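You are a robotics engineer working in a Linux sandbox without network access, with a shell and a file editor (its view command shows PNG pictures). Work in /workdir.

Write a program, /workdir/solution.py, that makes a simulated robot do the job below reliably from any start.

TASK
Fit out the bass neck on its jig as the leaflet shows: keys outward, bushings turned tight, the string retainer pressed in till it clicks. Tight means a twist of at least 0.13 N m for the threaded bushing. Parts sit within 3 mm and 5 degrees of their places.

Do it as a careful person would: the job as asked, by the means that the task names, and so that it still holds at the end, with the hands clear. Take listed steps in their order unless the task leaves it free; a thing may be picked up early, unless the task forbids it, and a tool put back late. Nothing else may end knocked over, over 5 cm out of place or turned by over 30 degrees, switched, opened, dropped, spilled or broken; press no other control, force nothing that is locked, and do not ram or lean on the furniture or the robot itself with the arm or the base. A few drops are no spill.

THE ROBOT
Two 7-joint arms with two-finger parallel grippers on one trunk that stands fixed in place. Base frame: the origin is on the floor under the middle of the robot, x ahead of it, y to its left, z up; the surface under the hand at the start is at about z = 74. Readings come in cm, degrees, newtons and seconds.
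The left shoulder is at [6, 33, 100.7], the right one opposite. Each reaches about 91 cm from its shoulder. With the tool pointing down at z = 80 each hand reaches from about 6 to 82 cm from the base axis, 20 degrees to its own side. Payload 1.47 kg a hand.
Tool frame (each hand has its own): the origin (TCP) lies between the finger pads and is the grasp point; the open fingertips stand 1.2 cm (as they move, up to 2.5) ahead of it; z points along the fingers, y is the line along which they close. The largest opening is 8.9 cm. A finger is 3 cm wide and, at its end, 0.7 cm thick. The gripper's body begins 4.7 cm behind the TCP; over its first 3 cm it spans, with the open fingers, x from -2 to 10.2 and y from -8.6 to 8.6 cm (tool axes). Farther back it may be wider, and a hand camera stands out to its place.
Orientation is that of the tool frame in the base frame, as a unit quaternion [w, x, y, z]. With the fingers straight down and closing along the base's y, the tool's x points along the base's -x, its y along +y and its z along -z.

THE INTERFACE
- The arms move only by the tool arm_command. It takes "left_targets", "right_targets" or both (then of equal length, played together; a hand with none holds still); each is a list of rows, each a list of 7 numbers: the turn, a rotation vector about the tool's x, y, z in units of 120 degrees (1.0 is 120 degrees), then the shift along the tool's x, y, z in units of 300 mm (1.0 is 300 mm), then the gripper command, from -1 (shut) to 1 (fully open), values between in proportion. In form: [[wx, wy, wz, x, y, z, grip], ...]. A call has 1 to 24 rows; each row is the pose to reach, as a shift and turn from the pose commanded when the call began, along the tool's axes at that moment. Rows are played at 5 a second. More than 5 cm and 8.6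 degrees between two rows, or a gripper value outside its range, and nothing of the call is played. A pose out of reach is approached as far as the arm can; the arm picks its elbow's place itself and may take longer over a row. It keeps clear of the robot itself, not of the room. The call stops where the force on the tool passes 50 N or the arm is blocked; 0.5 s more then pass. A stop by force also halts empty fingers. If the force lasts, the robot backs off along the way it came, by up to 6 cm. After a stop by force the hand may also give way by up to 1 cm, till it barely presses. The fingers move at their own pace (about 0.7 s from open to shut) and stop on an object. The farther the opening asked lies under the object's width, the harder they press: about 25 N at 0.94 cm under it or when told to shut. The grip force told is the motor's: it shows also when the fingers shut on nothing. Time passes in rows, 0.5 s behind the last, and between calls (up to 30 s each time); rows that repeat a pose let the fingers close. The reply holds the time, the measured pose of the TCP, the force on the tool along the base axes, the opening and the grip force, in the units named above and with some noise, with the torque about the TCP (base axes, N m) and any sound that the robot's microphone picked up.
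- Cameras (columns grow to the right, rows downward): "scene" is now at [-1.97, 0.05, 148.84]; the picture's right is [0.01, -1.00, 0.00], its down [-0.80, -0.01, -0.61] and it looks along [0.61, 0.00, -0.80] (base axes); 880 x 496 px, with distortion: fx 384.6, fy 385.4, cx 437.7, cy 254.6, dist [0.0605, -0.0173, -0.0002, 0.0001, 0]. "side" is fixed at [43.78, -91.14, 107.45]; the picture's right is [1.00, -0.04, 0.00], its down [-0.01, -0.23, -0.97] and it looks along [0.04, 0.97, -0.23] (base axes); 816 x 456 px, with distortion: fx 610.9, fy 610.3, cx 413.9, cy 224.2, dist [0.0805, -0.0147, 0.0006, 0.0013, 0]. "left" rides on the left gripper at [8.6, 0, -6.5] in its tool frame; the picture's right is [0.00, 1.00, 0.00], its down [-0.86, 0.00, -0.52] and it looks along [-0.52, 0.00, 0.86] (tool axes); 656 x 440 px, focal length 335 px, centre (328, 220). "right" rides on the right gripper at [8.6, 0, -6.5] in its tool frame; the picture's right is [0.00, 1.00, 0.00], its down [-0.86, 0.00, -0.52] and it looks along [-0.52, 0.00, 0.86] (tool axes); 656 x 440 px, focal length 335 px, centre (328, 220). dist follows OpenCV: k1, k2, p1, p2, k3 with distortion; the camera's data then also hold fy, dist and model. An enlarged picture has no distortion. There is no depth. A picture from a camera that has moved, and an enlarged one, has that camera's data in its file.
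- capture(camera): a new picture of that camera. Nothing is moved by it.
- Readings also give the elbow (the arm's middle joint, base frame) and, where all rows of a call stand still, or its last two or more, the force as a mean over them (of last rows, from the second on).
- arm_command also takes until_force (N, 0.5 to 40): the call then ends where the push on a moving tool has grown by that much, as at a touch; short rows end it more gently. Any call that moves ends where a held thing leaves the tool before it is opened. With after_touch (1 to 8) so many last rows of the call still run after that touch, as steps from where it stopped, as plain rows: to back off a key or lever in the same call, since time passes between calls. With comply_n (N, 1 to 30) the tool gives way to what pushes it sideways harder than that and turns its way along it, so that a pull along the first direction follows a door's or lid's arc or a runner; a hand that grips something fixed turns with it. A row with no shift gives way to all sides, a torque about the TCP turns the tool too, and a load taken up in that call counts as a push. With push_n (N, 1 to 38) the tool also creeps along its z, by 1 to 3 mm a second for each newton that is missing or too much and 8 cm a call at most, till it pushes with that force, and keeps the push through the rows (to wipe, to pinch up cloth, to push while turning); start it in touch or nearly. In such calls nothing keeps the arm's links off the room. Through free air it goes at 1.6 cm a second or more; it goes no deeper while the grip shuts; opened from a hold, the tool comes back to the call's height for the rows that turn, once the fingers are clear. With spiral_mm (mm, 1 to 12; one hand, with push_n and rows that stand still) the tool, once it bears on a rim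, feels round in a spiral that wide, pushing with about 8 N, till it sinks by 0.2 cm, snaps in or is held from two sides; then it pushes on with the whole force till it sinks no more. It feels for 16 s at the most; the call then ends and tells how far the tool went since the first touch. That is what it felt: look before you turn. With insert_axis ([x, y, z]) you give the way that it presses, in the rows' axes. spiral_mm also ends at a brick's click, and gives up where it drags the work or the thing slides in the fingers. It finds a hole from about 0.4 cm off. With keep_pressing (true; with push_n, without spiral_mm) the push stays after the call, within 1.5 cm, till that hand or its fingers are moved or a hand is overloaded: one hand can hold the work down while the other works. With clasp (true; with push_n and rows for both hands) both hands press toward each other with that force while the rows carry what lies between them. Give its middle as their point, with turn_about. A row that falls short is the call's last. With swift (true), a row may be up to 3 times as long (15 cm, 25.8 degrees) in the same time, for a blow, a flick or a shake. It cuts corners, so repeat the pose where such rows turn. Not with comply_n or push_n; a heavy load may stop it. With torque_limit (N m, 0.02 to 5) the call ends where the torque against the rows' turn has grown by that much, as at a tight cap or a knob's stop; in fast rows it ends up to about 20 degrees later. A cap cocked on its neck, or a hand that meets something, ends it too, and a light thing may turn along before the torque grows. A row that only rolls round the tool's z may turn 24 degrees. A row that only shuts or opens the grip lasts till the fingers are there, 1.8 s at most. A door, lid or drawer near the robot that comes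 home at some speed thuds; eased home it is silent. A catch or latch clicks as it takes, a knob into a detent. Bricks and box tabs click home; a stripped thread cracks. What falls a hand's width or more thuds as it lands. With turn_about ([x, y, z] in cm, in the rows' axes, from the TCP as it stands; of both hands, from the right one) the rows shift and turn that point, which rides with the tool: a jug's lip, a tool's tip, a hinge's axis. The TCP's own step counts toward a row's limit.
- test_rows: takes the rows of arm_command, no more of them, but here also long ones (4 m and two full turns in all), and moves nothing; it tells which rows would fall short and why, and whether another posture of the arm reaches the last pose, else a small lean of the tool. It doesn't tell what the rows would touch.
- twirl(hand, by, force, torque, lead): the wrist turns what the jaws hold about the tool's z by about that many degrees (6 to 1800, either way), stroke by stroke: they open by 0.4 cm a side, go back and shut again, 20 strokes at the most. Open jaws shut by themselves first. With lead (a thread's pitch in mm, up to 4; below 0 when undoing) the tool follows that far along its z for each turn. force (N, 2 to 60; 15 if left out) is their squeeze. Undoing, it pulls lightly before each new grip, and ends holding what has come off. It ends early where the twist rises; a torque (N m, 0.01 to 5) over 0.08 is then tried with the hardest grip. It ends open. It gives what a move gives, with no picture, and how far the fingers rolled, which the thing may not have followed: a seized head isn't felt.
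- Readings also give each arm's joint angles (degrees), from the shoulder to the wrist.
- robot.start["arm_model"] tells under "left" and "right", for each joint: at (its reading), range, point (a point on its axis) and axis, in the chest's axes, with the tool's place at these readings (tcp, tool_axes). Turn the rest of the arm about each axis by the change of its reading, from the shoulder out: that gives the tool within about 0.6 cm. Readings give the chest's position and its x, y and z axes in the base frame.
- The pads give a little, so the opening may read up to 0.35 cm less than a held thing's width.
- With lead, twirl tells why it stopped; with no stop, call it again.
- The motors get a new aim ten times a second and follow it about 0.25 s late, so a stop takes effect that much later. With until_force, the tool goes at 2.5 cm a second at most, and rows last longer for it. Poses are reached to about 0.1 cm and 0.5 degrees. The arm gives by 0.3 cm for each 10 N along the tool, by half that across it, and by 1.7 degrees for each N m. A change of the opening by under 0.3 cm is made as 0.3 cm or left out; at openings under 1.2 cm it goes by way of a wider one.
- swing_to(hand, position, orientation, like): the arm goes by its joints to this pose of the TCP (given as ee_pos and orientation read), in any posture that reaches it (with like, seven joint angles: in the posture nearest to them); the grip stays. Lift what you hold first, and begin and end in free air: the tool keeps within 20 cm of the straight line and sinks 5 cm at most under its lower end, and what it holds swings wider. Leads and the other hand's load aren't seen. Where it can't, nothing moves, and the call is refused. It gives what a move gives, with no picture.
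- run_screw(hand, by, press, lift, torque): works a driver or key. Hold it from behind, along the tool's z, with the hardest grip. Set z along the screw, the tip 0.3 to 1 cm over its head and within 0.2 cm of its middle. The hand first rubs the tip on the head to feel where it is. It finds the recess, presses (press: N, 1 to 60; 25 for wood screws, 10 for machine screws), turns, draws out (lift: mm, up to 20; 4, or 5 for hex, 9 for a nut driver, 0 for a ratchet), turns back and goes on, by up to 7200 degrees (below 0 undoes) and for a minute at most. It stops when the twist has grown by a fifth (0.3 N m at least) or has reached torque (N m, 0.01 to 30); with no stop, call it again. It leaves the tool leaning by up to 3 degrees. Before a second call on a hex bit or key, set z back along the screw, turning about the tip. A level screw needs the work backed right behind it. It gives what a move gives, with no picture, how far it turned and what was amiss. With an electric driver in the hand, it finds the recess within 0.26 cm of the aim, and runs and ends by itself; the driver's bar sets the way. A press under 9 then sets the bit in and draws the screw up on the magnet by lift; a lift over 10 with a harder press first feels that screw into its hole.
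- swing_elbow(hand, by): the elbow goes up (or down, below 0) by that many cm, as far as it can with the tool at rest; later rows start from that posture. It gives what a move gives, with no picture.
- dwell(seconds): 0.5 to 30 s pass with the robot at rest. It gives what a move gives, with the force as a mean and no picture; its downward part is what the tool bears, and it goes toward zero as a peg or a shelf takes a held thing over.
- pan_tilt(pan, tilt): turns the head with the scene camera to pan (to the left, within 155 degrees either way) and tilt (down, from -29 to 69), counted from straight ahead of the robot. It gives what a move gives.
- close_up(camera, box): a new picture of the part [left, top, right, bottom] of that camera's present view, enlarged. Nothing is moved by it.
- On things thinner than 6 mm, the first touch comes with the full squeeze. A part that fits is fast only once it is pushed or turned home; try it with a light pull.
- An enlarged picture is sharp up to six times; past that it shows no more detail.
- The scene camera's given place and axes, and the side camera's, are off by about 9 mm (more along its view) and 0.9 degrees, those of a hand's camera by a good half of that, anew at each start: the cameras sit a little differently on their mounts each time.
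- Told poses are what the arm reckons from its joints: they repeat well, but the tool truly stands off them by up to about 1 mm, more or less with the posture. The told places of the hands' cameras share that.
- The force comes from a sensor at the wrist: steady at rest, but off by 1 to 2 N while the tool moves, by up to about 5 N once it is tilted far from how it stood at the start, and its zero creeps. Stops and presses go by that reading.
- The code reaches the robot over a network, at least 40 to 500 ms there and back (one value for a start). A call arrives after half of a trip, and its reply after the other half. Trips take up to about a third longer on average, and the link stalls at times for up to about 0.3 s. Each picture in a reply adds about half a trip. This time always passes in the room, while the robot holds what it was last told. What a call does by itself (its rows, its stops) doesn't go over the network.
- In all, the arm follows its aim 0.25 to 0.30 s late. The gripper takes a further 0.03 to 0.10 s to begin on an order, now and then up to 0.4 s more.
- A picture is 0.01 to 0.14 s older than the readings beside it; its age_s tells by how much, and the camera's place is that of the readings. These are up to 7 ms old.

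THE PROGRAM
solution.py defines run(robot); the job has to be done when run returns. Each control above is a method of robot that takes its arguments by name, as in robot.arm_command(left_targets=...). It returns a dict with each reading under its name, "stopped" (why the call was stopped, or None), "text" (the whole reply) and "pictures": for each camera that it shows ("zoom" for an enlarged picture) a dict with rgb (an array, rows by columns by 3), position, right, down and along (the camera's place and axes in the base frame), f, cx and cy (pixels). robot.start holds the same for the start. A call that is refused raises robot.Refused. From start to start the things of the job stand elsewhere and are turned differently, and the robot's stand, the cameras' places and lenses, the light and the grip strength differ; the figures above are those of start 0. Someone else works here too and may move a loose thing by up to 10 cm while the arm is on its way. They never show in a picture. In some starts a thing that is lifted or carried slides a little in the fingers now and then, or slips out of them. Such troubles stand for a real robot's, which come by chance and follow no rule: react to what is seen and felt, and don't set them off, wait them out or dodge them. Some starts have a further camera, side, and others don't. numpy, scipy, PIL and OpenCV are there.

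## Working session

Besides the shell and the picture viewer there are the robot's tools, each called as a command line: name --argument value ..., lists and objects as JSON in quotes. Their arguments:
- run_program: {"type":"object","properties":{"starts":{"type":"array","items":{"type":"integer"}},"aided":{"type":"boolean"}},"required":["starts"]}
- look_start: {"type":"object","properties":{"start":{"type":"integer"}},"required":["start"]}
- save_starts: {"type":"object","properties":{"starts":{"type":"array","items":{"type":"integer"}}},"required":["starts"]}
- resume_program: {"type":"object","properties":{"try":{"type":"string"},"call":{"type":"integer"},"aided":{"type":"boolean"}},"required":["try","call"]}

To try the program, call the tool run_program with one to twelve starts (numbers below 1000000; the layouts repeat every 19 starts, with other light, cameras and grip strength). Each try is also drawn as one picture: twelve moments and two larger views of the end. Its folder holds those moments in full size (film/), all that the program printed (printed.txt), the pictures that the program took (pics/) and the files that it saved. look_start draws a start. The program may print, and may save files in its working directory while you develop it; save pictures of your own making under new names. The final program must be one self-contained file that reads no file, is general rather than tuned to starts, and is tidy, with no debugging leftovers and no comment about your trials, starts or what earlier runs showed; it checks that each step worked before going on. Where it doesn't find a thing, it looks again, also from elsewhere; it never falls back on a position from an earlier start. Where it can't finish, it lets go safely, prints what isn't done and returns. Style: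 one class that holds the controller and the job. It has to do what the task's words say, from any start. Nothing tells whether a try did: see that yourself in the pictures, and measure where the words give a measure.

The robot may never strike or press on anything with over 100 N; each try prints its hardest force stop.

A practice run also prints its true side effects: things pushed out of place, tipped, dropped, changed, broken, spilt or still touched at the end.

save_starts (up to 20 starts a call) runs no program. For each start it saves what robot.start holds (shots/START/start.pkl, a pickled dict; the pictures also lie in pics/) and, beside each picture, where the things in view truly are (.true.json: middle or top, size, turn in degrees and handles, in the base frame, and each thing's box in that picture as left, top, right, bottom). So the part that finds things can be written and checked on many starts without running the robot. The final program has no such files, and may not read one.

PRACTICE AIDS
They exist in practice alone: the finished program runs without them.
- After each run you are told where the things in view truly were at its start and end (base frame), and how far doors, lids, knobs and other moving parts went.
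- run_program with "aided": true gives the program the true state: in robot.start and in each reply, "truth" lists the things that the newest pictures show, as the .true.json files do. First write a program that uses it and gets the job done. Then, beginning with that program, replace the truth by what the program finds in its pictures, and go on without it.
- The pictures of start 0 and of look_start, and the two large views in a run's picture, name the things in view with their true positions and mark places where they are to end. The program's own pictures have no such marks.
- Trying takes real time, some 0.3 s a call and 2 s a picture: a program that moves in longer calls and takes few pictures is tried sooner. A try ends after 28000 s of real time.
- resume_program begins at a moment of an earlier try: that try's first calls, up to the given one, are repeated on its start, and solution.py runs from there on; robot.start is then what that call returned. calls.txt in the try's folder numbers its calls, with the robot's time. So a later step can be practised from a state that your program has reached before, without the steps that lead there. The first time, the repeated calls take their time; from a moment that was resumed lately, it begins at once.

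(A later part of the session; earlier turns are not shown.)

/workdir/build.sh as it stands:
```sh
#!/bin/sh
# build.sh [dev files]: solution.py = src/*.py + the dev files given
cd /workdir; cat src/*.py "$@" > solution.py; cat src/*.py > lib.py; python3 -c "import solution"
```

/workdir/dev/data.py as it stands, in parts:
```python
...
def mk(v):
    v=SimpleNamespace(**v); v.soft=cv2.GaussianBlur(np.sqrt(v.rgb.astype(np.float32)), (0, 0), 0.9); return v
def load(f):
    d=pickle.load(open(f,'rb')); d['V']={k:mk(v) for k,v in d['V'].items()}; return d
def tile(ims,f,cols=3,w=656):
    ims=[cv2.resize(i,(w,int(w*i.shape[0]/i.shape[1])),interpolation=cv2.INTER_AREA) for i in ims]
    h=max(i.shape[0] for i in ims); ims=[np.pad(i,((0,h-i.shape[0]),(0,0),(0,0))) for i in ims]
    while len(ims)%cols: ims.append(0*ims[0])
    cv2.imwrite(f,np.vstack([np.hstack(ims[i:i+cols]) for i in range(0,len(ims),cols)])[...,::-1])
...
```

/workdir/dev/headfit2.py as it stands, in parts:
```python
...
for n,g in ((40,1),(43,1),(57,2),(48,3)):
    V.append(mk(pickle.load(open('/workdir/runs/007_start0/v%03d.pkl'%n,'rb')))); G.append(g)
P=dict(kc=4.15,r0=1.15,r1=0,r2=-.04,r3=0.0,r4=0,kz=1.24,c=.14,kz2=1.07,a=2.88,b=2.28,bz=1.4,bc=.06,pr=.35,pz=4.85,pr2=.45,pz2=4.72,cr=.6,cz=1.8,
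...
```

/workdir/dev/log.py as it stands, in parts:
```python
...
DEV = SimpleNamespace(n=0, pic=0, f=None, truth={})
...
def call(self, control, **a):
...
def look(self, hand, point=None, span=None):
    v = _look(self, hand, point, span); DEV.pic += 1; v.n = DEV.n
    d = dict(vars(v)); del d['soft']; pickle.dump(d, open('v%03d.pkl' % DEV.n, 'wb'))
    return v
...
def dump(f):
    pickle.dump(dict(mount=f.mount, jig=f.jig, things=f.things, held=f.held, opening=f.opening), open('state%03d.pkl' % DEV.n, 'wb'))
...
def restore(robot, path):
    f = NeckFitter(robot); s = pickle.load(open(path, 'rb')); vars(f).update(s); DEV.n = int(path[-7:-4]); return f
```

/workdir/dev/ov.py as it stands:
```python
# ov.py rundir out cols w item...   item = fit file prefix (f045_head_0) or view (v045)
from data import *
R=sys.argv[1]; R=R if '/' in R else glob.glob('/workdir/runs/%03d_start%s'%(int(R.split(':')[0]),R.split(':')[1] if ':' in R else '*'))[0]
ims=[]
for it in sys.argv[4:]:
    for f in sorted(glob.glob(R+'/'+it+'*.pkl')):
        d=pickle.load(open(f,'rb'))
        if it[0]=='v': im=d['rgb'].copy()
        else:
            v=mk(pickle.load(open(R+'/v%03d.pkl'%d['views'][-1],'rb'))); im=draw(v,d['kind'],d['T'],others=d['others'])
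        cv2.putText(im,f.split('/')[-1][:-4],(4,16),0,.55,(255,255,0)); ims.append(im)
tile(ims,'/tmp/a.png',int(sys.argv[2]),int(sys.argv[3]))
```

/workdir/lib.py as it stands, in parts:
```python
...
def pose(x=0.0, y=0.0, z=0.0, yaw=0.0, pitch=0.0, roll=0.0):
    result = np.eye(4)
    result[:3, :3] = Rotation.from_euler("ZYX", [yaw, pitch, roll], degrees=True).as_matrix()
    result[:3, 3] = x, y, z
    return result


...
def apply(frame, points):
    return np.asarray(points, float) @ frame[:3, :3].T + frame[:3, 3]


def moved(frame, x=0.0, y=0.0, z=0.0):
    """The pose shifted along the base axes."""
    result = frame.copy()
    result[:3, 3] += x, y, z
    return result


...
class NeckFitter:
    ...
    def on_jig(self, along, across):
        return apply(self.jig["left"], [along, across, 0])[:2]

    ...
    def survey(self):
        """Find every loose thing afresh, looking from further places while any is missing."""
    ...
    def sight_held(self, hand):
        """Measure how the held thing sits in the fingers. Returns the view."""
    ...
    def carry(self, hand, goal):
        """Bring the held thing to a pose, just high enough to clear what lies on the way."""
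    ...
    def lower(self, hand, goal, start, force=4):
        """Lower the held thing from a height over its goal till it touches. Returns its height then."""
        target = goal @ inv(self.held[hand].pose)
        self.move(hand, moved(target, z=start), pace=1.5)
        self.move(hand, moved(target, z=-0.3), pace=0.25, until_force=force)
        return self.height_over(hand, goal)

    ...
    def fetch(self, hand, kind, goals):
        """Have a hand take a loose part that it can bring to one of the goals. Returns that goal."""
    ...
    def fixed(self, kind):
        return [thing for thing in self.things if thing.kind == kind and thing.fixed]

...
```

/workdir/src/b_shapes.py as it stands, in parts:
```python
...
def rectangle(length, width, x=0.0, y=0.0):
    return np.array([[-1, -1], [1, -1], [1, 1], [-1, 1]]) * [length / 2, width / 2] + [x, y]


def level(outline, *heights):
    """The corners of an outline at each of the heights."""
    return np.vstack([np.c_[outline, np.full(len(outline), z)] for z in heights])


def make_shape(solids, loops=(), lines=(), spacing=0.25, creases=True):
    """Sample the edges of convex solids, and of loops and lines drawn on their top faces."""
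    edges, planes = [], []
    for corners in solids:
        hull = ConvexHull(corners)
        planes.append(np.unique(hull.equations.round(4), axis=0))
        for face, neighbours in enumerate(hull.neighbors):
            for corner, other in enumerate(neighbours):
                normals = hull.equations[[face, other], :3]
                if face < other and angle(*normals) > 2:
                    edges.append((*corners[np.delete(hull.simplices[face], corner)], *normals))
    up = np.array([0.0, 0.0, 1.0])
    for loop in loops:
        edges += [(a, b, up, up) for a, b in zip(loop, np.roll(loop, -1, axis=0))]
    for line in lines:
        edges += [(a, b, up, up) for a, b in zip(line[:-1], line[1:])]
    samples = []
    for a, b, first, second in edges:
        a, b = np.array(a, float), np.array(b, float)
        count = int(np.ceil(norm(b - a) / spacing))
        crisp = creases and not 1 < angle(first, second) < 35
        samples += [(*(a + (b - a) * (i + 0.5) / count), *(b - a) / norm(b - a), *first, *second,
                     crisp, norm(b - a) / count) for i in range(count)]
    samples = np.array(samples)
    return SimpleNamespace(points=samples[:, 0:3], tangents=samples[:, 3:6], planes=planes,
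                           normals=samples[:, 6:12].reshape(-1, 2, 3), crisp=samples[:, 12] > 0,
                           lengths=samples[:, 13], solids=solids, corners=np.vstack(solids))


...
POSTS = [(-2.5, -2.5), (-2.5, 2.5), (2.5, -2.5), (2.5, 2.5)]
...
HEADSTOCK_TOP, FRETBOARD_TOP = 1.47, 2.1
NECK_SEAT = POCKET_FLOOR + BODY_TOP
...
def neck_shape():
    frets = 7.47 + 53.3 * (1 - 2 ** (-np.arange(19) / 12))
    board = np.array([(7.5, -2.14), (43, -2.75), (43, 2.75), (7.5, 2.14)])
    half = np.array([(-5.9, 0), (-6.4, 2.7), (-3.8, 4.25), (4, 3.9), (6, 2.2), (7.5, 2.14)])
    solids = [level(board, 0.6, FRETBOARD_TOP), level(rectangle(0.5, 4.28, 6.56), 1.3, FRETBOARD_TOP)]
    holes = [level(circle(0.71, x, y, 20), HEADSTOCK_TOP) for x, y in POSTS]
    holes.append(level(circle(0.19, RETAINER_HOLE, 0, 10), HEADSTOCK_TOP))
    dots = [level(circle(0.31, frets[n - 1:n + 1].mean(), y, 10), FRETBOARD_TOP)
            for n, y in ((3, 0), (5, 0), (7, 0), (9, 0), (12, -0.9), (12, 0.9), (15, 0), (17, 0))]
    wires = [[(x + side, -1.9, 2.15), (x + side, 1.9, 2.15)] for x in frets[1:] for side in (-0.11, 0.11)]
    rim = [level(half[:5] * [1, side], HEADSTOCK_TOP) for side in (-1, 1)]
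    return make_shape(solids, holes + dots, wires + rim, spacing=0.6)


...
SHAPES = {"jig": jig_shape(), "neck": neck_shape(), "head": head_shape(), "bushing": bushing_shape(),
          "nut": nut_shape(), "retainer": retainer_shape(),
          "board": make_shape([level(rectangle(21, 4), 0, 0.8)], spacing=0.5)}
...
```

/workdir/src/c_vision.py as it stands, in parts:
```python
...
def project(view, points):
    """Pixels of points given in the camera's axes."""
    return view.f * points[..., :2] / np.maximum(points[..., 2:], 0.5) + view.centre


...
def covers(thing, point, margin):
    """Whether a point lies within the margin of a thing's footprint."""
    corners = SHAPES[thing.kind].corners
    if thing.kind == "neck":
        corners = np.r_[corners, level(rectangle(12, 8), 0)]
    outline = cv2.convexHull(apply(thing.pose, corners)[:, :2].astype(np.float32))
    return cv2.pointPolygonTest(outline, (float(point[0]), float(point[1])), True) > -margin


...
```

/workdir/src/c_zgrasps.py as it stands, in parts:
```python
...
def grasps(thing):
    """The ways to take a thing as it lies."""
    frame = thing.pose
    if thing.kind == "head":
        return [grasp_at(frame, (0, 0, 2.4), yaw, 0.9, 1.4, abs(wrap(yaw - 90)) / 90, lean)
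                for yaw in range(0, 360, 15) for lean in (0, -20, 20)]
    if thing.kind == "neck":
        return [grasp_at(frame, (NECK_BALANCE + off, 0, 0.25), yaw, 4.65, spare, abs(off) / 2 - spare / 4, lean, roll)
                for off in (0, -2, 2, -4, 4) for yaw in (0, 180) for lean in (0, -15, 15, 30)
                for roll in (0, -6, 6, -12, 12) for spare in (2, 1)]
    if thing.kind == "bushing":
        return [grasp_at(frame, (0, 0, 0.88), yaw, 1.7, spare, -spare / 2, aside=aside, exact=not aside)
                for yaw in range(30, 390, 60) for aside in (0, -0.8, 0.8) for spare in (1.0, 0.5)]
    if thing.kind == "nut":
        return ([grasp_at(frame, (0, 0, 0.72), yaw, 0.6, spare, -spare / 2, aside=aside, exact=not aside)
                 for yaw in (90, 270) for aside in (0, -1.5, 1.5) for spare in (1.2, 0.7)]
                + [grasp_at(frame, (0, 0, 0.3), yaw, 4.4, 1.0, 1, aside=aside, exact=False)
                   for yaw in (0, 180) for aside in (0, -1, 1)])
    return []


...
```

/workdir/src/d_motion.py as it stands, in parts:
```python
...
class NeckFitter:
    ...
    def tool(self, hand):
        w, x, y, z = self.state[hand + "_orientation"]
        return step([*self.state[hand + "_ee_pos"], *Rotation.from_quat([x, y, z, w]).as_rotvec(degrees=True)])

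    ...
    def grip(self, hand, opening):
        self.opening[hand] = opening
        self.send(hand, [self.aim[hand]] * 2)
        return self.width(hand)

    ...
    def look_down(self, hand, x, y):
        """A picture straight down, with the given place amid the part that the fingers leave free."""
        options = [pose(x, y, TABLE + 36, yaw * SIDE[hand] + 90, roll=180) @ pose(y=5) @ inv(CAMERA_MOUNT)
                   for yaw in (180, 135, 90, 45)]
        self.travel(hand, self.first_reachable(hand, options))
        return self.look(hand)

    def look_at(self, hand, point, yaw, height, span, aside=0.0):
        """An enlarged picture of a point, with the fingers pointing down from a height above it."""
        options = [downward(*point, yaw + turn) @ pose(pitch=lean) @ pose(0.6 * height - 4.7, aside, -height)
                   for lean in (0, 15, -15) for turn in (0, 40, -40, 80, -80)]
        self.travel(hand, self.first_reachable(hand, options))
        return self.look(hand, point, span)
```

```bash
cd /workdir; ls runs; tail -30 runs/008_start0/log.txt | cut -c1-260; tail -3 runs/008_start0/calls.txt | cut -c1-200; ls runs/008_start0/*.pkl | grep state; python3 -c "
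import json
d=json.load(open('shots/0/pics/000_scene.true.json')) if 0 else None
"; ls shots/0 shots/0/pics
```

```text
001_start0
003_start0
004_start0
005_start0
006_start0
006_start1
006_start2
006_start3
006_start4
006_start5
006_start6
006_start7
006_start8
006_start9
007_start0
008_start0
   fit sight_held head [109] sup 0.71 [58.86 13.53 76.62] yaw 90.0 d [ 0.02 -0.03  0.   -0.   -0.   -0.05]
   fit sight_held head [109] sup 0.77 [58.8  13.56 76.75] yaw 89.5 d [-0.02 -0.05 -0.13  0.5  -2.19  0.54]
   fit resight jig [109] sup 0.96 [56.31 16.03 74.  ] yaw -90.0 d [-0.03  0.03  0.    0.    0.   -0.13]
#110 182s move<lower arm_c l n=2  [58.74 13.54 80.87] yaw -164.9 tilt 0.3 w 0.87 F [0.2, 0.3, -0.8] q [27, 29, -7, 105, 5, 46, 32] M [-0.05, 0.04, -0.01] 
#111 183s move<lower arm_c l n=6 {'until_force': 4} [58.8  13.49 80.1 ] yaw -164.9 tilt 0.3 w 0.87 F [0.1, 0.0, 0.0] q [27, 30, -7, 105, 5, 45, 32] M [-0.03, -0.03, 0.0] stopped in row 6 (left hand): TOUCH
#112 185s grip<release arm_c l n=2  [58.79 13.5  80.11] yaw -164.9 tilt 0.3 w 1.88 F [0.0, 0.2, 0.2] q [27, 30, -7, 105, 5, 45, 32] M [-0.04, 0.01, 0.0] 
#113 186s move<release arm_c l n=3  [58.72 13.51 83.12] yaw -164.9 tilt 0.3 w 1.88 F [0.1, 0.2, -0.2] q [27, 27, -7, 104, 5, 49, 32] M [-0.03, 0.01, -0.01] 
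== fit_neck () call 113
#114 187s move<rise arm_c l n=3  [58.79 13.5  88.06] yaw -164.9 tilt 0.2 w 1.88 F [-0.2, 0.4, -0.4] q [27, 23, -8, 102, 4, 56, 33] M [-0.06, -0.02, -0.01] 
#115 191s swing<park<travel swing l n=0  [ 31.95  45.04 102.07] yaw 119.8 tilt 0.1 w 1.88 F [-0.1, 0.3, -0.3] q [-24, -39, -1, 142, 0, 77, -84] M [-0.04, -0.02, 0.0] 
#116 194s swing<travel<take swing r n=0  [ 69.   -10.95  88.11] yaw -93.0 tilt 0.1 w 8.87 F [-0.8, -0.1, -0.3] q [18, 45, 2, 66, -2, 69, -67] M [0.03, -0.12, -0.01] 
#117 196s move<travel arm_c r n=3  [ 68.98 -10.7   80.37] yaw -93.0 tilt 0.1 w 6.67 F [-0.3, -0.1, -0.4] q [18, 50, 2, 70, -2, 60, -66] M [0.02, -0.03, -0.01] 
   fit take neck [118] sup 0.98 [69.89  7.15 74.  ] yaw -92.4 d [-0.03 -0.04  0.    0.    0.    0.58]
   fit take neck [118] sup 0.98 [69.89  7.15 74.  ] yaw -92.4 d [-0. -0.  0.  0.  0.  0.]
#119 199s move<take arm_c r n=2 {'until_force': 5} [ 69.11 -10.84  76.52] yaw -92.5 tilt 0.4 w 6.67 F [-0.5, 0.0, -0.1] q [18, 53, 2, 72, -2, 55, -67] M [0.0, -0.07, 0.0] 
#120 200s grip<take arm_c r n=2  [ 69.12 -10.84  76.54] yaw -92.6 tilt 0.4 w 4.81 F [0.3, 0.0, -0.1] q [18, 53, 2, 72, -2, 55, -67] M [0.02, -0.03, -0.07] 
#121 201s move<take arm_c r n=3  [ 69.09 -10.86  78.01] yaw -92.6 tilt 0.4 w 4.81 F [-0.5, -0.4, -3.9] q [18, 52, 2, 72, -2, 57, -67] M [0.07, -0.07, -0.02] 
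   fit sight_held neck [122] sup 0.90 [69.9   7.14 75.44] yaw -92.6 d [-0.02 -0.02  0.   -0.    0.   -0.16]
   fit sight_held neck [122] sup 0.93 [69.93  7.17 75.51] yaw -92.7 d [ 0.04  0.01 -0.07  0.13  0.13  0.29]
#123 204s move<carry arm_c r n=10  [56.31 -2.09 83.66] yaw -89.7 tilt 0.5 w 4.81 F [-0.2, 0.0, -3.9] q [28, 31, 4, 97, -3, 52, -57] M [0.02, -0.02, -0.01] 
   fit sight_held neck [124] sup 0.86 [56.27 15.95 81.21] yaw -89.8 d [-0.    0.02  0.   -0.   -0.    0.06]
   fit sight_held neck [124] sup 0.90 [56.24 15.99 81.31] yaw -89.7 d [ 0.04 -0.02 -0.1  -0.05  0.2  -0.13]
#125 206s move<lower arm_c r n=2  [56.29 -2.03 83.41] yaw -89.7 tilt 0.5 w 4.81 F [-0.2, 0.1, -3.4] q [28, 31, 4, 97, -3, 51, -57] M [-0.01, -0.03, -0.01] 
#126 210s move<lower arm_c r n=20 {'until_force': 4} [56.33 -2.05 79.15] yaw -89.9 tilt 0.3 w 4.81 F [0.5, 0.3, -2.3] q [28, 35, 4, 98, -3, 46, -56] M [0.08, -0.03, -0.05] stopped in row 20 (right hand): TOUCH
#128 212s grip<release arm_c r n=2  [56.33 -2.05 79.15] yaw -89.9 tilt 0.3 w 5.83 F [-0.3, -0.4, -0.3] q [28, 35, 4, 98, -3, 46, -56] M [0.06, -0.04, 0.0] 
#129 213s move<release arm_c r n=3  [56.35 -2.03 82.15] yaw -89.9 tilt 0.3 w 5.83 F [-0.8, -0.4, -0.4] q [28, 32, 4, 97, -3, 50, -56] M [0.06, -0.11, -0.01] 
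#130 215s move<rise arm_c r n=3  [56.31 -2.05 88.01] yaw -89.9 tilt 0.3 w 5.83 F [-0.6, -0.3, -0.3] q [28, 28, 5, 94, -3, 58, -57] M [0.05, -0.08, -0.01] 
#131 217s swing<park<travel swing r n=0  [ 32.   -44.97 102.  ] yaw -119.7 tilt 0.1 w 5.83 F [-0.3, -0.3, -0.2] q [-24, -38, -1, 142, 0, 77, -84] M [0.05, -0.04, -0.01] 
#132 219s swing<travel<look_at swing l n=0  [56.32 12.79 89.6 ] yaw 90.1 tilt 0.3 w 1.88 F [-0.4, 0.4, -0.5] q [20, 18, 1, 106, 0, 56, -68] M [-0.07, -0.06, 0.01] 
   fit fit_neck neck [133] sup 0.71 [56.29 15.51 77.26] yaw -89.6 d [ 0.53 -0.08  0.66 -0.19 -3.72  0.49]
131 217.1 s swing_to
132 219.1 s swing_to
133 219.2 s close_up
runs/008_start0/state000.pkl
runs/008_start0/state024.pkl
runs/008_start0/state036.pkl
runs/008_start0/state066.pkl
runs/008_start0/state081.pkl
runs/008_start0/state097.pkl
runs/008_start0/state113.pkl
runs/008_start0/state133.pkl
shots/0:
pics
start.pkl

shots/0/pics:
000_left.json
000_left.png
000_left.true.json
000_right.json
000_right.png
000_right.true.json
000_scene.json
000_scene.png
000_scene.true.json
000_side.json
000_side.png
000_side.true.json
```

```bash
cd /workdir; sed -i 's/yaw, 4.65, spare/yaw, 4.8, spare/' src/c_zgrasps.py
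cat > dev/x1.py <<'EOF'

def dev_run(robot):
    f = restore(robot, '/workdir/runs/008_start0/state133.pkl')
    neck = f.fixed('neck')[0]; J = f.jig['left']; neck.pose = J @ pose(z=NECK_SEAT)
    f.grip('left', 8.88)
    f.look_at('left', apply(neck.pose, [0, 0, 1.47]), 90, 13, 14)
    f.look_at('left', apply(neck.pose, [0, 0, 1.47]), 180, 13, 14)
    f.look_down('left', *f.on_jig(0, 0)); f.look('left', apply(neck.pose, [1, 0, 1.47]), 13)
    x, y = POSTS[0]
    seat = pose(x, y, HEADSTOCK_TOP - 0.6)
    goal = f.fetch('left', 'bushing', [neck.pose @ seat @ pose(yaw=a) for a in (0, 60, -60, 120, -120, 180)])
    f.sight_held('left')
    f.carry('left', moved(goal, z=3.4))
    f.sight_held('left')
    print(f.lower('left', goal, 2.9, 3))
    f.sight_held('left')
    dump(f)
    r = f.call('twirl', hand='left', by=360, force=15, torque=0.18, lead=1.0)
    print(r['text'])
    f.look('left', goal[:3, 3], 6)
    r = f.call('twirl', hand='left', by=1800, force=15, torque=0.18, lead=1.0)
    print(r['text'])
    f.look('left', goal[:3, 3], 6)
EOF
./build.sh dev/log.py dev/x1.py
```

```text
(no output)
```

resume_program --try "008_start0" --call 133

```text
start 0: the program ran to its end; ended at 238 s after 16 calls; force stops 0; side effects: none; picture: runs/009_start0/film.png
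truly, at the start (base frame, cm): machine head middle [61.9, 34.4, 76.4], turned -137.0 degrees; machine head middle [63.5, 19.8, 76.4], turned -17.0 degrees; machine head middle [44.7, 5.8, 76.4], turned 143.0 degrees; machine head middle [39.4, 27.0, 76.4], turned -82.0 degrees; bass neck middle [69.1, -11.1, 75.0], turned -92.0 degrees; bone nut middle [46.7, 12.8, 74.6], turned -101.0 degrees; threaded bushing middle [37.8, -20.2, 74.8], turned 78.0 degrees; threaded bushing middle [48.6, -16.7, 74.8], turned -25.0 degrees; threaded bushing middle [47.4, -6.8, 74.8], turned 141.0 degrees; threaded bushing middle [38.5, -2.5, 74.8], turned -157.0 degrees; string retainer middle [50.7, -32.2, 74.8], turned -6.0 degrees; bushing board middle [43.3, -22.5, 74.9], turned -90.0 degrees; power lead middle [47.5, -46.2, 74.2]; power plug middle [58.7, -44.1, 74.5], turned 90.0 degrees; burnt valve middle [45.8, 54.0, 79.2], turned -90.0 degrees
truly, at the end (base frame, cm): machine head middle [60.9, 18.5, 77.6], turned 90.0 degrees; machine head middle [51.7, 18.5, 77.6], turned -90.0 degrees; machine head middle [51.7, 13.5, 77.6], turned -90.0 degrees; machine head middle [60.9, 13.5, 77.6], turned 90.0 degrees; bass neck middle [56.4, -2.2, 77.6], turned -90.0 degrees; bone nut middle [46.7, 12.8, 74.6], turned -101.0 degrees; threaded bushing middle [37.8, -20.2, 74.8], turned 78.0 degrees; threaded bushing middle [48.6, -16.7, 74.8], turned -25.0 degrees; threaded bushing middle [47.4, -6.8, 74.8], turned 141.0 degrees; threaded bushing middle [44.2, -9.0, 74.8], turned -157.0 degrees; string retainer middle [50.7, -32.2, 74.8], turned -6.0 degrees; bushing board middle [43.3, -22.5, 74.9], turned -90.0 degrees; power lead middle [47.5, -46.2, 74.2]; patch lead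 middle [47.3, -54.7, 74.3]; power lead middle [47.5, -63.4, 74.2]; power plug middle [58.7, -44.1, 74.5], turned 90.0 degrees
real 9s Traceback (most recent call last):|RuntimeError: the bushing is not properly in the fingers
```

```bash
cd /workdir; cut -c1-240 runs/009_start0/log.txt; cd dev; python3 ov.py 9 3 600 v; ls ../runs/009_start0/v*
```

```text
#134 221s grip<dev_run arm_c l n=2  [56.32 12.91 89.64] yaw 90.2 tilt 0.2 w 8.87 F [-0.4, 0.4, -0.4] q [21, 18, 1, 106, -1, 56, -68] M [-0.07, -0.05, 0.0] 
#135 222s swing<travel<look_at swing l n=0  [56.28 12.9  91.11] yaw 90.2 tilt 0.2 w 8.87 F [-0.2, 0.4, -0.1] q [20, 16, 2, 106, -1, 58, -68] M [-0.06, -0.02, 0.0] 
#137 225s swing<travel<look_at swing l n=0  [59.39 16.02 91.04] yaw 179.9 tilt 0.3 w 8.87 F [-0.2, 0.3, 0.1] q [18, 20, 0, 100, 0, 60, 18] M [-0.06, -0.03, -0.01] 
#139 227s swing<travel<look_down swing l n=0  [ 47.21  16.02 100.03] yaw 179.9 tilt 31.3 w 8.87 F [-0.1, 0.4, -1.0] q [25, -23, 1, 145, -24, 32, 44] M [-0.04, -0.08, -0.04] 
#142 230s swing<travel<look_at swing l n=0  [33.66 -4.15 87.  ] yaw 70.0 tilt 0.4 w 8.87 F [0.0, 0.4, 0.0] q [48, 6, 5, 127, -1, 47, -56] M [-0.07, 0.01, 0.0] 
   fit <genexpr> bushing [143] sup 0.83 [38.47 -2.49 74.  ] yaw 23.5 d [ 0.01  0.07  0.    0.    0.   -6.49]
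   fit <genexpr> bushing [143] sup 0.83 [38.47 -2.49 74.  ] yaw 23.5 d [-0.02  0.06  0.    0.    0.    3.48]
#144 232s swing<travel<take swing l n=0  [38.41 -2.53 87.97] yaw 53.6 tilt 0.1 w 8.87 F [0.0, 0.4, -0.1] q [44, 8, 4, 122, -1, 50, -78] M [-0.06, -0.01, 0.0] 
#145 233s move<travel arm_c l n=3  [38.52 -2.49 81.39] yaw 53.1 tilt 0.3 w 2.67 F [-0.3, 0.6, -0.2] q [43, 15, 4, 125, -1, 39, -78] M [-0.08, -0.05, 0.0] 
   fit take bushing [143, 146] sup 0.83 [38.47 -2.5  74.  ] yaw 23.6 d [-0.   -0.01  0.    0.    0.    0.07]
   fit take bushing [146] sup 0.82 [38.48 -2.51 74.  ] yaw 23.4 d [-0.   -0.01  0.    0.    0.   -0.19]
#147 236s move<take arm_c l n=3 {'until_force': 5} [38.52 -2.5  77.45] yaw 53.1 tilt 0.3 w 2.67 F [-0.4, 0.2, -0.1] q [46, 20, 2, 126, 0, 34, -79] M [-0.04, -0.05, 0.0] 
#148 237s grip<take arm_c l n=2  [38.52 -2.49 77.46] yaw 53.1 tilt 0.3 w 0.00 F [-0.1, 0.3, 0.0] q [46, 20, 2, 126, 0, 34, -79] M [-0.04, -0.01, 0.0] 
#149 238s move<take arm_c l n=3  [38.48 -2.5  78.91] yaw 53.1 tilt 0.3 w 0.00 F [-0.1, 0.1, -0.4] q [46, 18, 2, 126, 0, 36, -79] M [-0.03, -0.01, 0.0] 
Traceback (most recent call last):
  File "solution.py", line 1055, in run
    try: (globals().get('dev_run') or _run)(robot)
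         ~~~~~~~~~~~~~~~~~~~~~~~~~~~~~~~~~~^^^^^^^
  File "solution.py", line 1072, in dev_run
    goal = f.fetch('left', 'bushing', [neck.pose @ seat @ pose(yaw=a) for a in (0, 60, -60, 120, -120, 180)])
  File "solution.py", line 949, in fetch
    self.take(thing, grasp, [view])
    ~~~~~~~~~^^^^^^^^^^^^^^^^^^^^^^
  File "solution.py", line 845, in take
    self.check_hold(hand)
    ~~~~~~~~~~~~~~~^^^^^^
  File "solution.py", line 850, in check_hold
    raise RuntimeError(f"the {held.thing.kind} is not properly in the fingers")
RuntimeError: the bushing is not properly in the fingers
../runs/009_start0/v136.pkl
../runs/009_start0/v138.pkl
../runs/009_start0/v140.pkl
../runs/009_start0/v141.pkl
../runs/009_start0/v143.pkl
../runs/009_start0/v146.pkl
```

View /tmp/a.png

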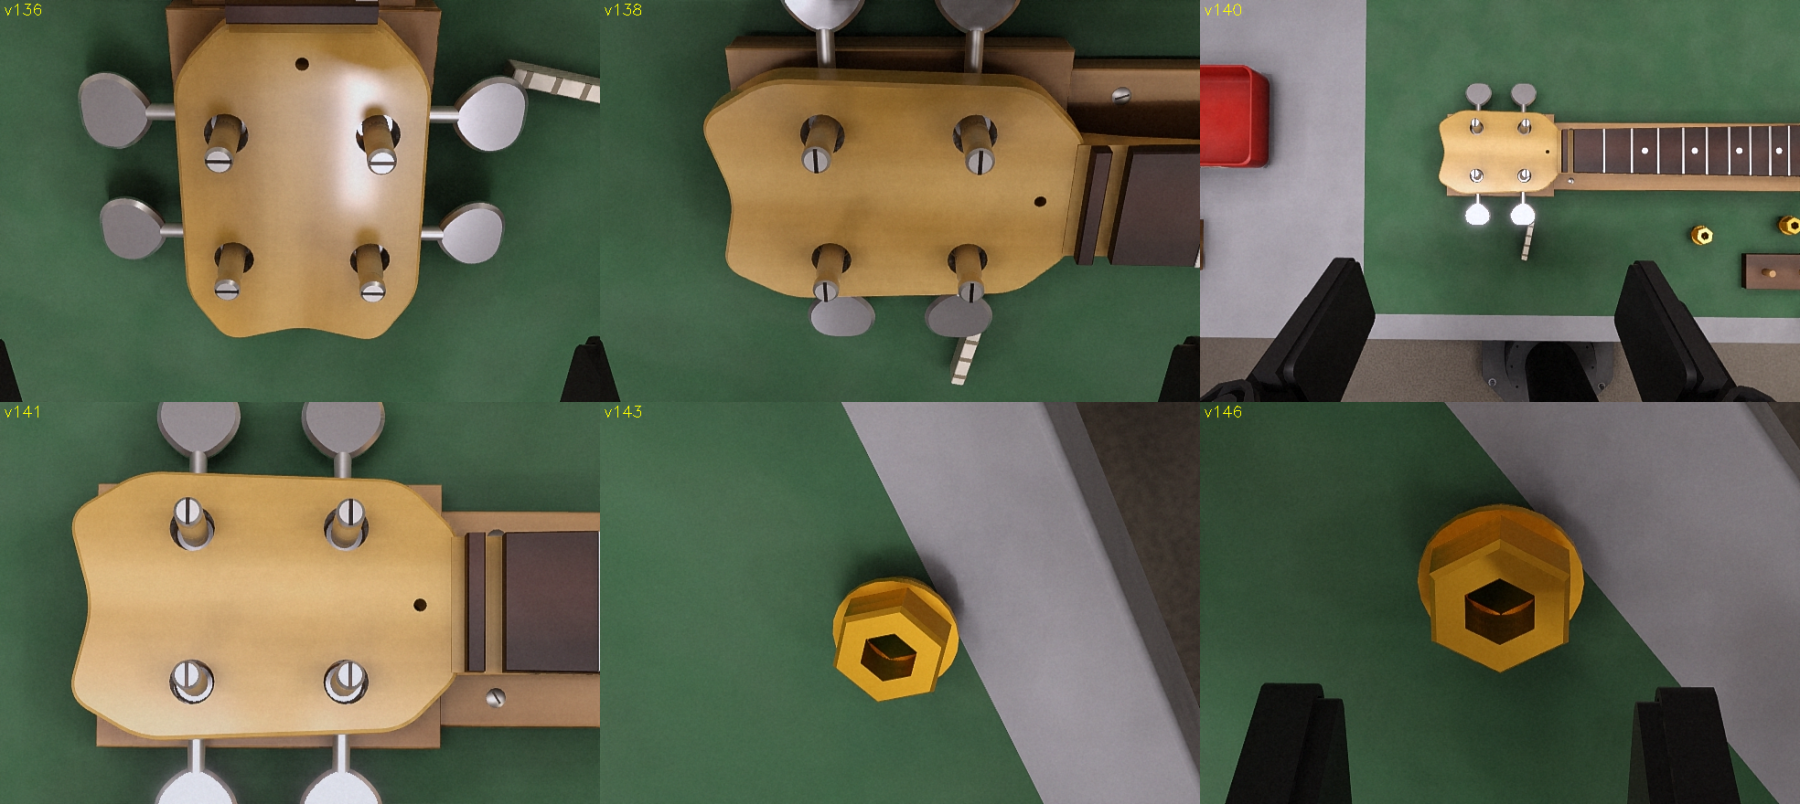

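```bash
cd /workdir/dev; cat > t11.py <<'EOF'
from data import *
R='/workdir/runs/009_start0'
s=pickle.load(open('/workdir/runs/008_start0/state133.pkl','rb'))
N=s['jig']['left']@pose(z=NECK_SEAT)
ims=[]
for n in (141,138):
    v=mk(pickle.load(open(R+'/v%03d.pkl'%n,'rb')))
    x,y=np.meshgrid(np.arange(-7.5,9,0.02),np.arange(5.5,-5.5,-0.02))
    P=apply(N,np.dstack([x,y,np.full_like(x,1.47)]))
    im=cv2.remap(v.rgb,project(v,apply(inv(v.camera),P)).astype(np.float32),None,cv2.INTER_CUBIC)
    for gx in range(-7,9): cv2.line(im,(int((gx+7.5)/.02),0),(int((gx+7.5)/.02),550),(0,0,255),1); cv2.putText(im,str(gx),(int((gx+7.5)/.02),12),0,.4,(255,255,255))
    for gy in range(-5,6): cv2.line(im,(0,int((5.5-gy)/.02)),(825,int((5.5-gy)/.02)),(0,0,255),1); cv2.putText(im,str(gy),(0,int((5.5-gy)/.02)),0,.4,(255,255,255))
    ims.append(im)
    if n==141:
        hsv=cv2.cvtColor(cv2.remap(v.rgb,project(v,apply(inv(v.camera),P)).astype(np.float32),None,cv2.INTER_CUBIC),cv2.COLOR_RGB2HSV)
tile(ims,'/tmp/a.png',2,825)
EOF
python3 t11.py
```

```text
(no output)
```

View /tmp/a.png

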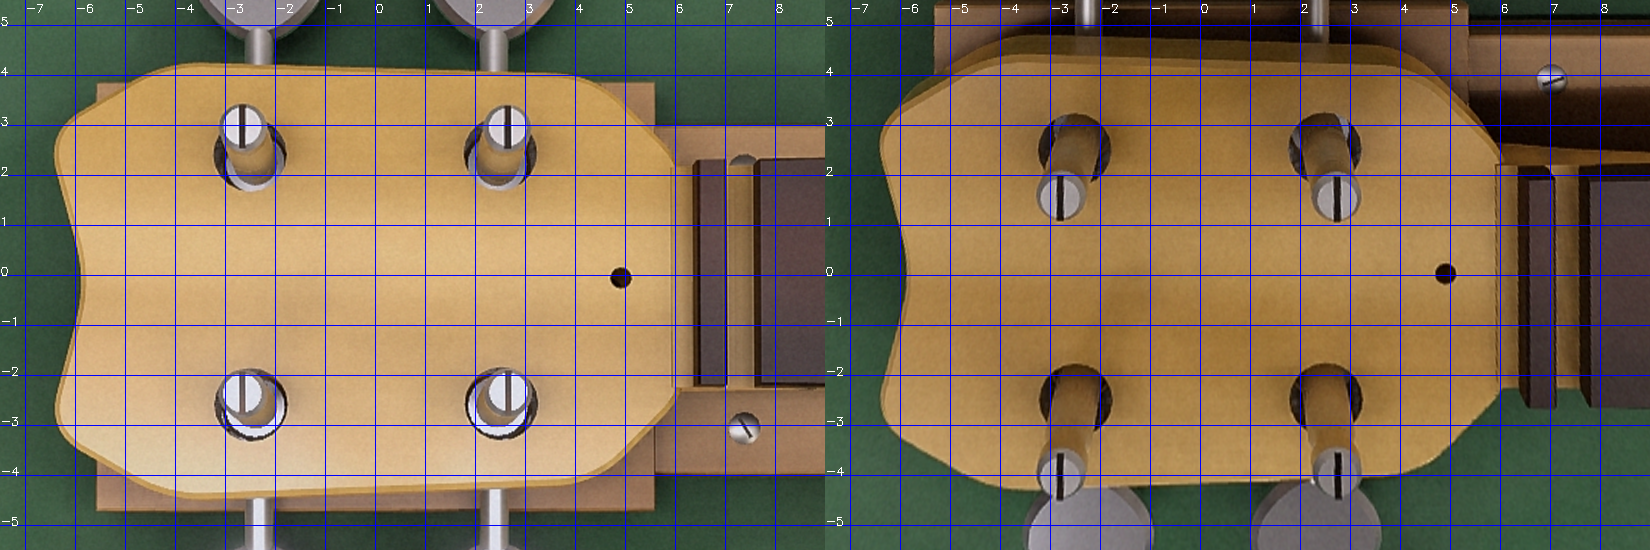

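```bash
cd /workdir; python3 - <<'EOF'
import re
p='src/b_shapes.py'; s=open(p).read()
s=s.replace('''def make_shape(solids, loops=(), lines=(), spacing=0.25, creases=True):
    """Sample the edges of convex solids, and of loops and lines drawn on their top faces."""
    edges, planes = [], []
    for corners in solids:
        hull = ConvexHull(corners)
        planes.append(np.unique(hull.equations.round(4), axis=0))
''','''def make_shape(solids, loops=(), lines=(), spacing=0.25, creases=True, filling=()):
    """Sample the edges of convex solids, and of loops and lines drawn on their top faces.

    The filling is further solids that hide what lies behind them but show no edges.
    """
    edges = []
    for corners in solids:
        hull = ConvexHull(corners)
''')
s=s.replace('''    samples = np.array(samples)
''','''    samples, solids = np.array(samples), [*solids, *filling]
    planes = [np.unique(ConvexHull(corners).equations.round(4), axis=0) for corners in solids]
''')
s=s.replace('''    half = np.array([(-5.9, 0), (-6.4, 2.7), (-3.8, 4.25), (4, 3.9), (6, 2.2), (7.5, 2.14)])
''','''    half = np.array([(-5.88, 0), (-6, 0.9), (-6.4, 2.4), (-6.35, 2.85), (-6.05, 3.25), (-4.6, 4.08),
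                     (-3.7, 4.33), (3.6, 4.1), (4.4, 3.88), (5, 3.4), (6, 2.3)])
    halves = [half * [1, side] for side in (-1, 1)]
''')
s=s.replace('''    rim = [level(half[:5] * [1, side], HEADSTOCK_TOP) for side in (-1, 1)]
    return make_shape(solids, holes + dots, wires + rim, spacing=0.6)
''','''    return make_shape(solids, holes + dots, wires + [level(each, 1.4) for each in halves], spacing=0.6,
                      filling=[level(np.vstack(halves), 0, 1.38)])
''')
open(p,'w').write(s)
p='src/c_vision.py'; s=open(p).read()
s=s.replace('''    corners = SHAPES[thing.kind].corners
    if thing.kind == "neck":
        corners = np.r_[corners, level(rectangle(12, 8), 0)]
    outline = cv2.convexHull(apply(thing.pose, corners)[:, :2].astype(np.float32))
''','''    outline = cv2.convexHull(apply(thing.pose, SHAPES[thing.kind].corners)[:, :2].astype(np.float32))
''')
open(p,'w').write(s)
EOF
cat > dev/x1.py <<'EOF'

def dev_run(robot):
    f = restore(robot, '/workdir/runs/008_start0/state133.pkl')
    neck = f.fixed('neck')[0]; J = f.jig['left']; neck.pose = J @ pose(z=NECK_SEAT)
    x, y = POSTS[0]
    seat = pose(x, y, HEADSTOCK_TOP - 0.6)
    for i in range(3):
        try:
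            goal = f.fetch('left', 'bushing', [neck.pose @ seat @ pose(yaw=a) for a in (0, 60, -60, 120, -120, 180)]); break
        except RuntimeError as e:
            print(e); f.held.clear(); f.opening['left'] = 8.88; f.survey()
    f.sight_held('left')
    f.carry('left', moved(goal, z=3.4))
    f.sight_held('left')
    print(f.lower('left', goal, 2.9, 3))
    f.sight_held('left')
    dump(f)
    r = f.call('twirl', hand='left', by=360, force=15, torque=0.18, lead=1.0)
    print(r['text'])
    f.look('left', goal[:3, 3], 6)
    r = f.call('twirl', hand='left', by=1800, force=15, torque=0.18, lead=1.0)
    print(r['text'])
    f.look('left', goal[:3, 3], 6)
EOF
./build.sh dev/log.py dev/x1.py
```

```text
(no output)
```

resume_program --try "008_start0" --call 133

```text
start 0: the program ran to its end; ended at 357 s after 37 calls; force stops 0; side effects: none; picture: runs/010_start0/film.png
truly, at the start (base frame, cm): machine head middle [61.9, 34.4, 76.4], turned -137.0 degrees; machine head middle [63.5, 19.8, 76.4], turned -17.0 degrees; machine head middle [44.7, 5.8, 76.4], turned 143.0 degrees; machine head middle [39.4, 27.0, 76.4], turned -82.0 degrees; bass neck middle [69.1, -11.1, 75.0], turned -92.0 degrees; bone nut middle [46.7, 12.8, 74.6], turned -101.0 degrees; threaded bushing middle [37.8, -20.2, 74.8], turned 78.0 degrees; threaded bushing middle [48.6, -16.7, 74.8], turned -25.0 degrees; threaded bushing middle [47.4, -6.8, 74.8], turned 141.0 degrees; threaded bushing middle [38.5, -2.5, 74.8], turned -157.0 degrees; string retainer middle [50.7, -32.2, 74.8], turned -6.0 degrees; bushing board middle [43.3, -22.5, 74.9], turned -90.0 degrees; power lead middle [47.5, -46.2, 74.2]; power plug middle [58.7, -44.1, 74.5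], turned 90.0 degrees; burnt valve middle [45.8, 54.0, 79.2], turned -90.0 degrees
truly, at the end (base frame, cm): machine head middle [60.9, 18.5, 77.6], turned 90.0 degrees; machine head middle [51.7, 18.6, 77.6], turned -91.0 degrees; machine head middle [51.7, 13.5, 77.6], turned -90.0 degrees; machine head middle [60.9, 13.5, 77.6], turned 90.0 degrees; bass neck middle [56.4, -2.2, 77.6], turned -90.0 degrees; bone nut middle [46.7, 12.8, 74.6], turned -101.0 degrees; threaded bushing middle [37.8, -20.2, 74.8], turned 78.0 degrees; threaded bushing middle [48.6, -16.7, 74.8], turned -25.0 degrees; threaded bushing middle [53.8, 18.5, 78.2], turned 90.0 degrees; threaded bushing middle [44.2, -9.0, 74.8], turned -157.0 degrees; string retainer middle [50.7, -32.2, 74.8], turned -6.0 degrees; power lead middle [47.5, -46.2, 74.2]; patch lead middle [47.3, -54.7, 74.3]; scrap tray middle [60.3, 50.5, 75.5], turned -90.0 degrees; burnt valve middle [45.8, 54.0, 79.2], turned -90.0 degrees; power lead middle [47.5, -63.4, 74.2]
real 90s angles: [-10.4, 21.0, 28.2, 121.2, -15.8, 40.8, -152.1]|left_elbow: [20.98, 33.2, 126.4]|right_ee_pos: [32.02, -44.95, 102.04]|right_orientation: [0.001, 0.866, 0.499, 0.0]|right_contact_force: [-0.3, -0.1, -0.6]|right_mean force: [-0.55, -0.28, -0.32]|right_wrist_torque: [0.03, -0.04, 0.0]|right_width: 5.83|right_gripper_force: 0.0|right_joint angles: [-23.5, -38.5, -0.9, 141.5, -0.6, 76.9, -84.0]|right_elbow: [-6.98, -27.4, 126.89]|chest position: [0.01, 0.02, 100.68]|chest axes: [[1.0, 0.0, 0.0], [0.0, 1.0, 0.0], [0.0, 0.0, 1.0]]|head pan, tilt: [0.4, 52.7]|fingers rolled: 1020.0|strokes: 7
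```

```bash
cd /workdir; cut -c1-330 runs/010_start0/log.txt | grep -v "swing" | grep -v "^right_\|^chest\|^head pan"; 
```

```text
   fit <genexpr> bushing [135] sup 0.84 [38.47 -2.46 74.  ] yaw 23.5 d [ 0.02  0.1   0.    0.    0.   -6.5 ]
   fit <genexpr> bushing [135] sup 0.84 [38.47 -2.46 74.  ] yaw 23.6 d [-0.06 -0.03  0.    0.    0.    3.56]
#137 224s move<travel arm_c l n=3  [38.37 -2.44 81.35] yaw 53.6 tilt 0.0 w 2.67 F [-0.1, 0.1, 0.0] q [45, 15, 3, 126, -1, 39, -78] M [-0.02, 0.0, 0.0] 
   fit take bushing [135, 138] sup 0.45 [38.47 -2.46 74.  ] yaw 23.5 d [ 0.    0.    0.    0.    0.   -0.04]
   fit take bushing [138] sup 0.07 [38.45 -2.43 74.  ] yaw 24.4 d [-0.    0.03  0.    0.    0.    0.93]
the bushing has moved
== survey () call 138
#139 225s move<rise arm_c l n=3  [38.43 -2.52 88.02] yaw 53.7 tilt 0.2 w 8.87 F [-0.3, 0.0, 0.1] q [44, 8, 4, 122, -1, 49, -78] M [-0.01, -0.04, 0.0] 
   things [('board', [43.3, -22.5], 90), ('bushing', [48.6, -16.7], 30), ('bushing', [47.4, -6.8], 20), ('bushing', [37.9, -20.2], 0), ('bushing', [44.1, -8.9], 30), ('nut', [46.6, 12.8], 80), ('retainer', [50.2, -32.1], -20)]
   fit <genexpr> bushing [153] sup 0.80 [47.44 -6.74 74.  ] yaw 20.9 d [0.09 0.04 0.   0.   0.   0.87]
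   fit <genexpr> bushing [153] sup 0.80 [47.44 -6.74 74.  ] yaw 20.9 d [0.07 0.03 0.   0.   0.   0.89]
#155 258s move<travel arm_c l n=3  [47.42 -6.72 81.31] yaw 50.9 tilt 0.4 w 2.67 F [-0.3, 0.4, -0.2] q [43, 30, 1, 102, -2, 48, -84] M [-0.06, -0.05, 0.0] 
   fit take bushing [153, 156] sup 0.66 [47.44 -6.74 74.  ] yaw 21.0 d [-0.    0.    0.    0.    0.    0.08]
   fit take bushing [156] sup 0.80 [47.39 -6.8  74.  ] yaw 21.0 d [-0.07 -0.04  0.    0.    0.    0.05]
#157 261s move<take arm_c l n=2 {'until_force': 5} [47.39 -6.83 77.32] yaw 50.9 tilt 0.3 w 2.67 F [-0.3, 0.7, -0.2] q [42, 34, 2, 103, -2, 42, -84] M [-0.1, -0.05, 0.0] 
#158 262s grip<take arm_c l n=2  [47.41 -6.86 77.41] yaw 50.9 tilt 0.3 w 1.68 F [0.6, 0.0, 1.5] q [42, 34, 2, 103, -2, 42, -84] M [-0.08, 0.01, 0.0] 
#159 264s move<take arm_c l n=3  [47.38 -6.83 78.79] yaw 50.9 tilt 0.0 w 1.68 F [-0.2, 0.4, -0.4] q [42, 33, 2, 103, -2, 44, -84] M [-0.06, -0.02, -0.01] 
   fit sight_held bushing [160] sup 0.78 [47.44 -6.77 75.38] yaw 21.2 d [ 0.04  0.02  0.   -0.    0.    0.19]
   fit sight_held bushing [160] sup 0.83 [47.22 -7.04 75.7 ] yaw 21.0 d [ 0.3  -0.01 -0.31  0.22  1.42  0.07]
#161 269s move<carry arm_c l n=24  [51.48  9.37 82.29] yaw -150.0 tilt 0.7 w 1.68 F [0.0, 0.1, -0.4] q [58, 23, -32, 117, 16, 46, 46] M [-0.03, 0.0, -0.01] 
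#162 273s move<carry arm_c l n=15  [53.78 18.6  84.3 ] yaw -59.8 tilt 0.2 w 1.68 F [-0.1, 0.6, -0.2] q [64, 23, -50, 119, 24, 49, 120] M [-0.09, -0.02, 0.0] 
   fit sight_held bushing [163] sup 0.75 [53.82 18.51 80.89] yaw -89.3 d [ 0.01  0.   -0.    0.    0.    0.38]
   fit sight_held bushing [163] sup 0.80 [53.67 18.75 81.14] yaw -89.8 d [ 0.27 -0.01 -0.25  0.32  1.13  0.13]
#164 274s move<lower arm_c l n=2  [53.78 18.57 83.81] yaw -60.4 tilt 0.4 w 1.68 F [-0.2, 0.3, -0.2] q [64, 23, -50, 119, 24, 48, 119] M [-0.05, -0.03, -0.01] 
#165 278s move<lower arm_c l n=14 {'until_force': 3} [53.75 18.55 81.18] yaw -60.4 tilt 0.2 w 1.68 F [0.1, 0.1, 0.5] q [62, 26, -47, 120, 28, 45, 117] M [0.01, -0.02, 0.0] stopped in row 13 (left hand): TOUCH
0.30043399027144346
   fit sight_held bushing [166] sup 0.69 [53.78 18.47 77.77] yaw -90.1 d [-0.01 -0.01  0.    0.   -0.   -0.17]
   fit sight_held bushing [166] sup 0.71 [53.88 18.24 77.62] yaw -90.2 d [-0.23 -0.03  0.15  0.55 -2.95  0.28]
#167 296s dev_run<run twirl l n=0 {'by': 360, 'force': 15, 'torque': 0.18, 'lead': 1.0} [53.78 18.56 81.12] yaw 120.0 tilt 0.5 w 2.64 F [-0.2, 0.6, -0.2] q [23, 19, -6, 121, 3, 41, -45] M [-0.09, -0.03, 0.0] 
     {'fingers rolled': 360.0, 'strokes': 3}
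time: 296.3
left_ee_pos: [53.78, 18.56, 81.12]
left_orientation: [0.0, 0.866, -0.5, -0.004]
left_contact_force: [-0.2, 0.6, -0.2]
left_mean force: [-0.28, 0.56, -0.31]
left_wrist_torque: [-0.09, -0.03, 0.0]
left_width: 2.64
left_gripper_force: 0.0
left_joint angles: [23.1, 18.7, -6.5, 120.7, 3.1, 41.2, -45.4]
left_elbow: [19.42, 27.91, 126.8]
fingers rolled: 360.0
strokes: 3
#169 356s dev_run<run twirl l n=0 {'by': 1800, 'force': 15, 'torque': 0.18, 'lead': 1.0} [53.83 18.52 80.89] yaw -0.3 tilt 0.6 w 2.64 F [0.0, 0.6, -0.1] q [-10, 21, 28, 121, -16, 41, -152] M [-0.08, 0.0, -0.01] 
     {'fingers rolled': 1020.0, 'strokes': 7}
time: 356.4
left_ee_pos: [53.83, 18.52, 80.89]
left_orientation: [0.004, 0.003, 1.0, 0.004]
left_contact_force: [0.0, 0.6, -0.1]
left_mean force: [-0.21, 0.53, -0.19]
left_wrist_torque: [-0.08, 0.0, -0.01]
left_width: 2.64
left_gripper_force: 0.1
left_joint angles: [-10.4, 21.0, 28.2, 121.2, -15.8, 40.8, -152.1]
left_elbow: [20.98, 33.2, 126.4]
fingers rolled: 1020.0
strokes: 7
```

```bash
cd /workdir; tail -4 runs/010_start0/calls.txt; ls runs/010_start0/state*; cat > dev/x1.py <<'EOF'

def dev_run(robot):
    f = restore(robot, '/workdir/runs/010_start0/state166.pkl'); DEV.n = 170
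    for i in range(2):
        r = f.call('twirl', hand='left', by=720, force=15, torque=0.18, lead=1.0)
        print([l for l in r['text'].split('\n') if not l.startswith(('right_','chest','head','left_'))], r['stopped'])
        f.look('left', apply(f.tool('left'), [0, 0, 2.5]), 6)
EOF
./build.sh dev/log.py dev/x1.py; cd dev; python3 ov.py 10 3 600 f160_bushing_0 f160_bushing_1 f163_bushing_0 f166_bushing_0 v168 v170
```

```text
167 296.3 s twirl
168 296.4 s close_up
169 356.4 s twirl
170 356.5 s close_up
runs/010_start0/state138.pkl
runs/010_start0/state150.pkl
runs/010_start0/state166.pkl
```

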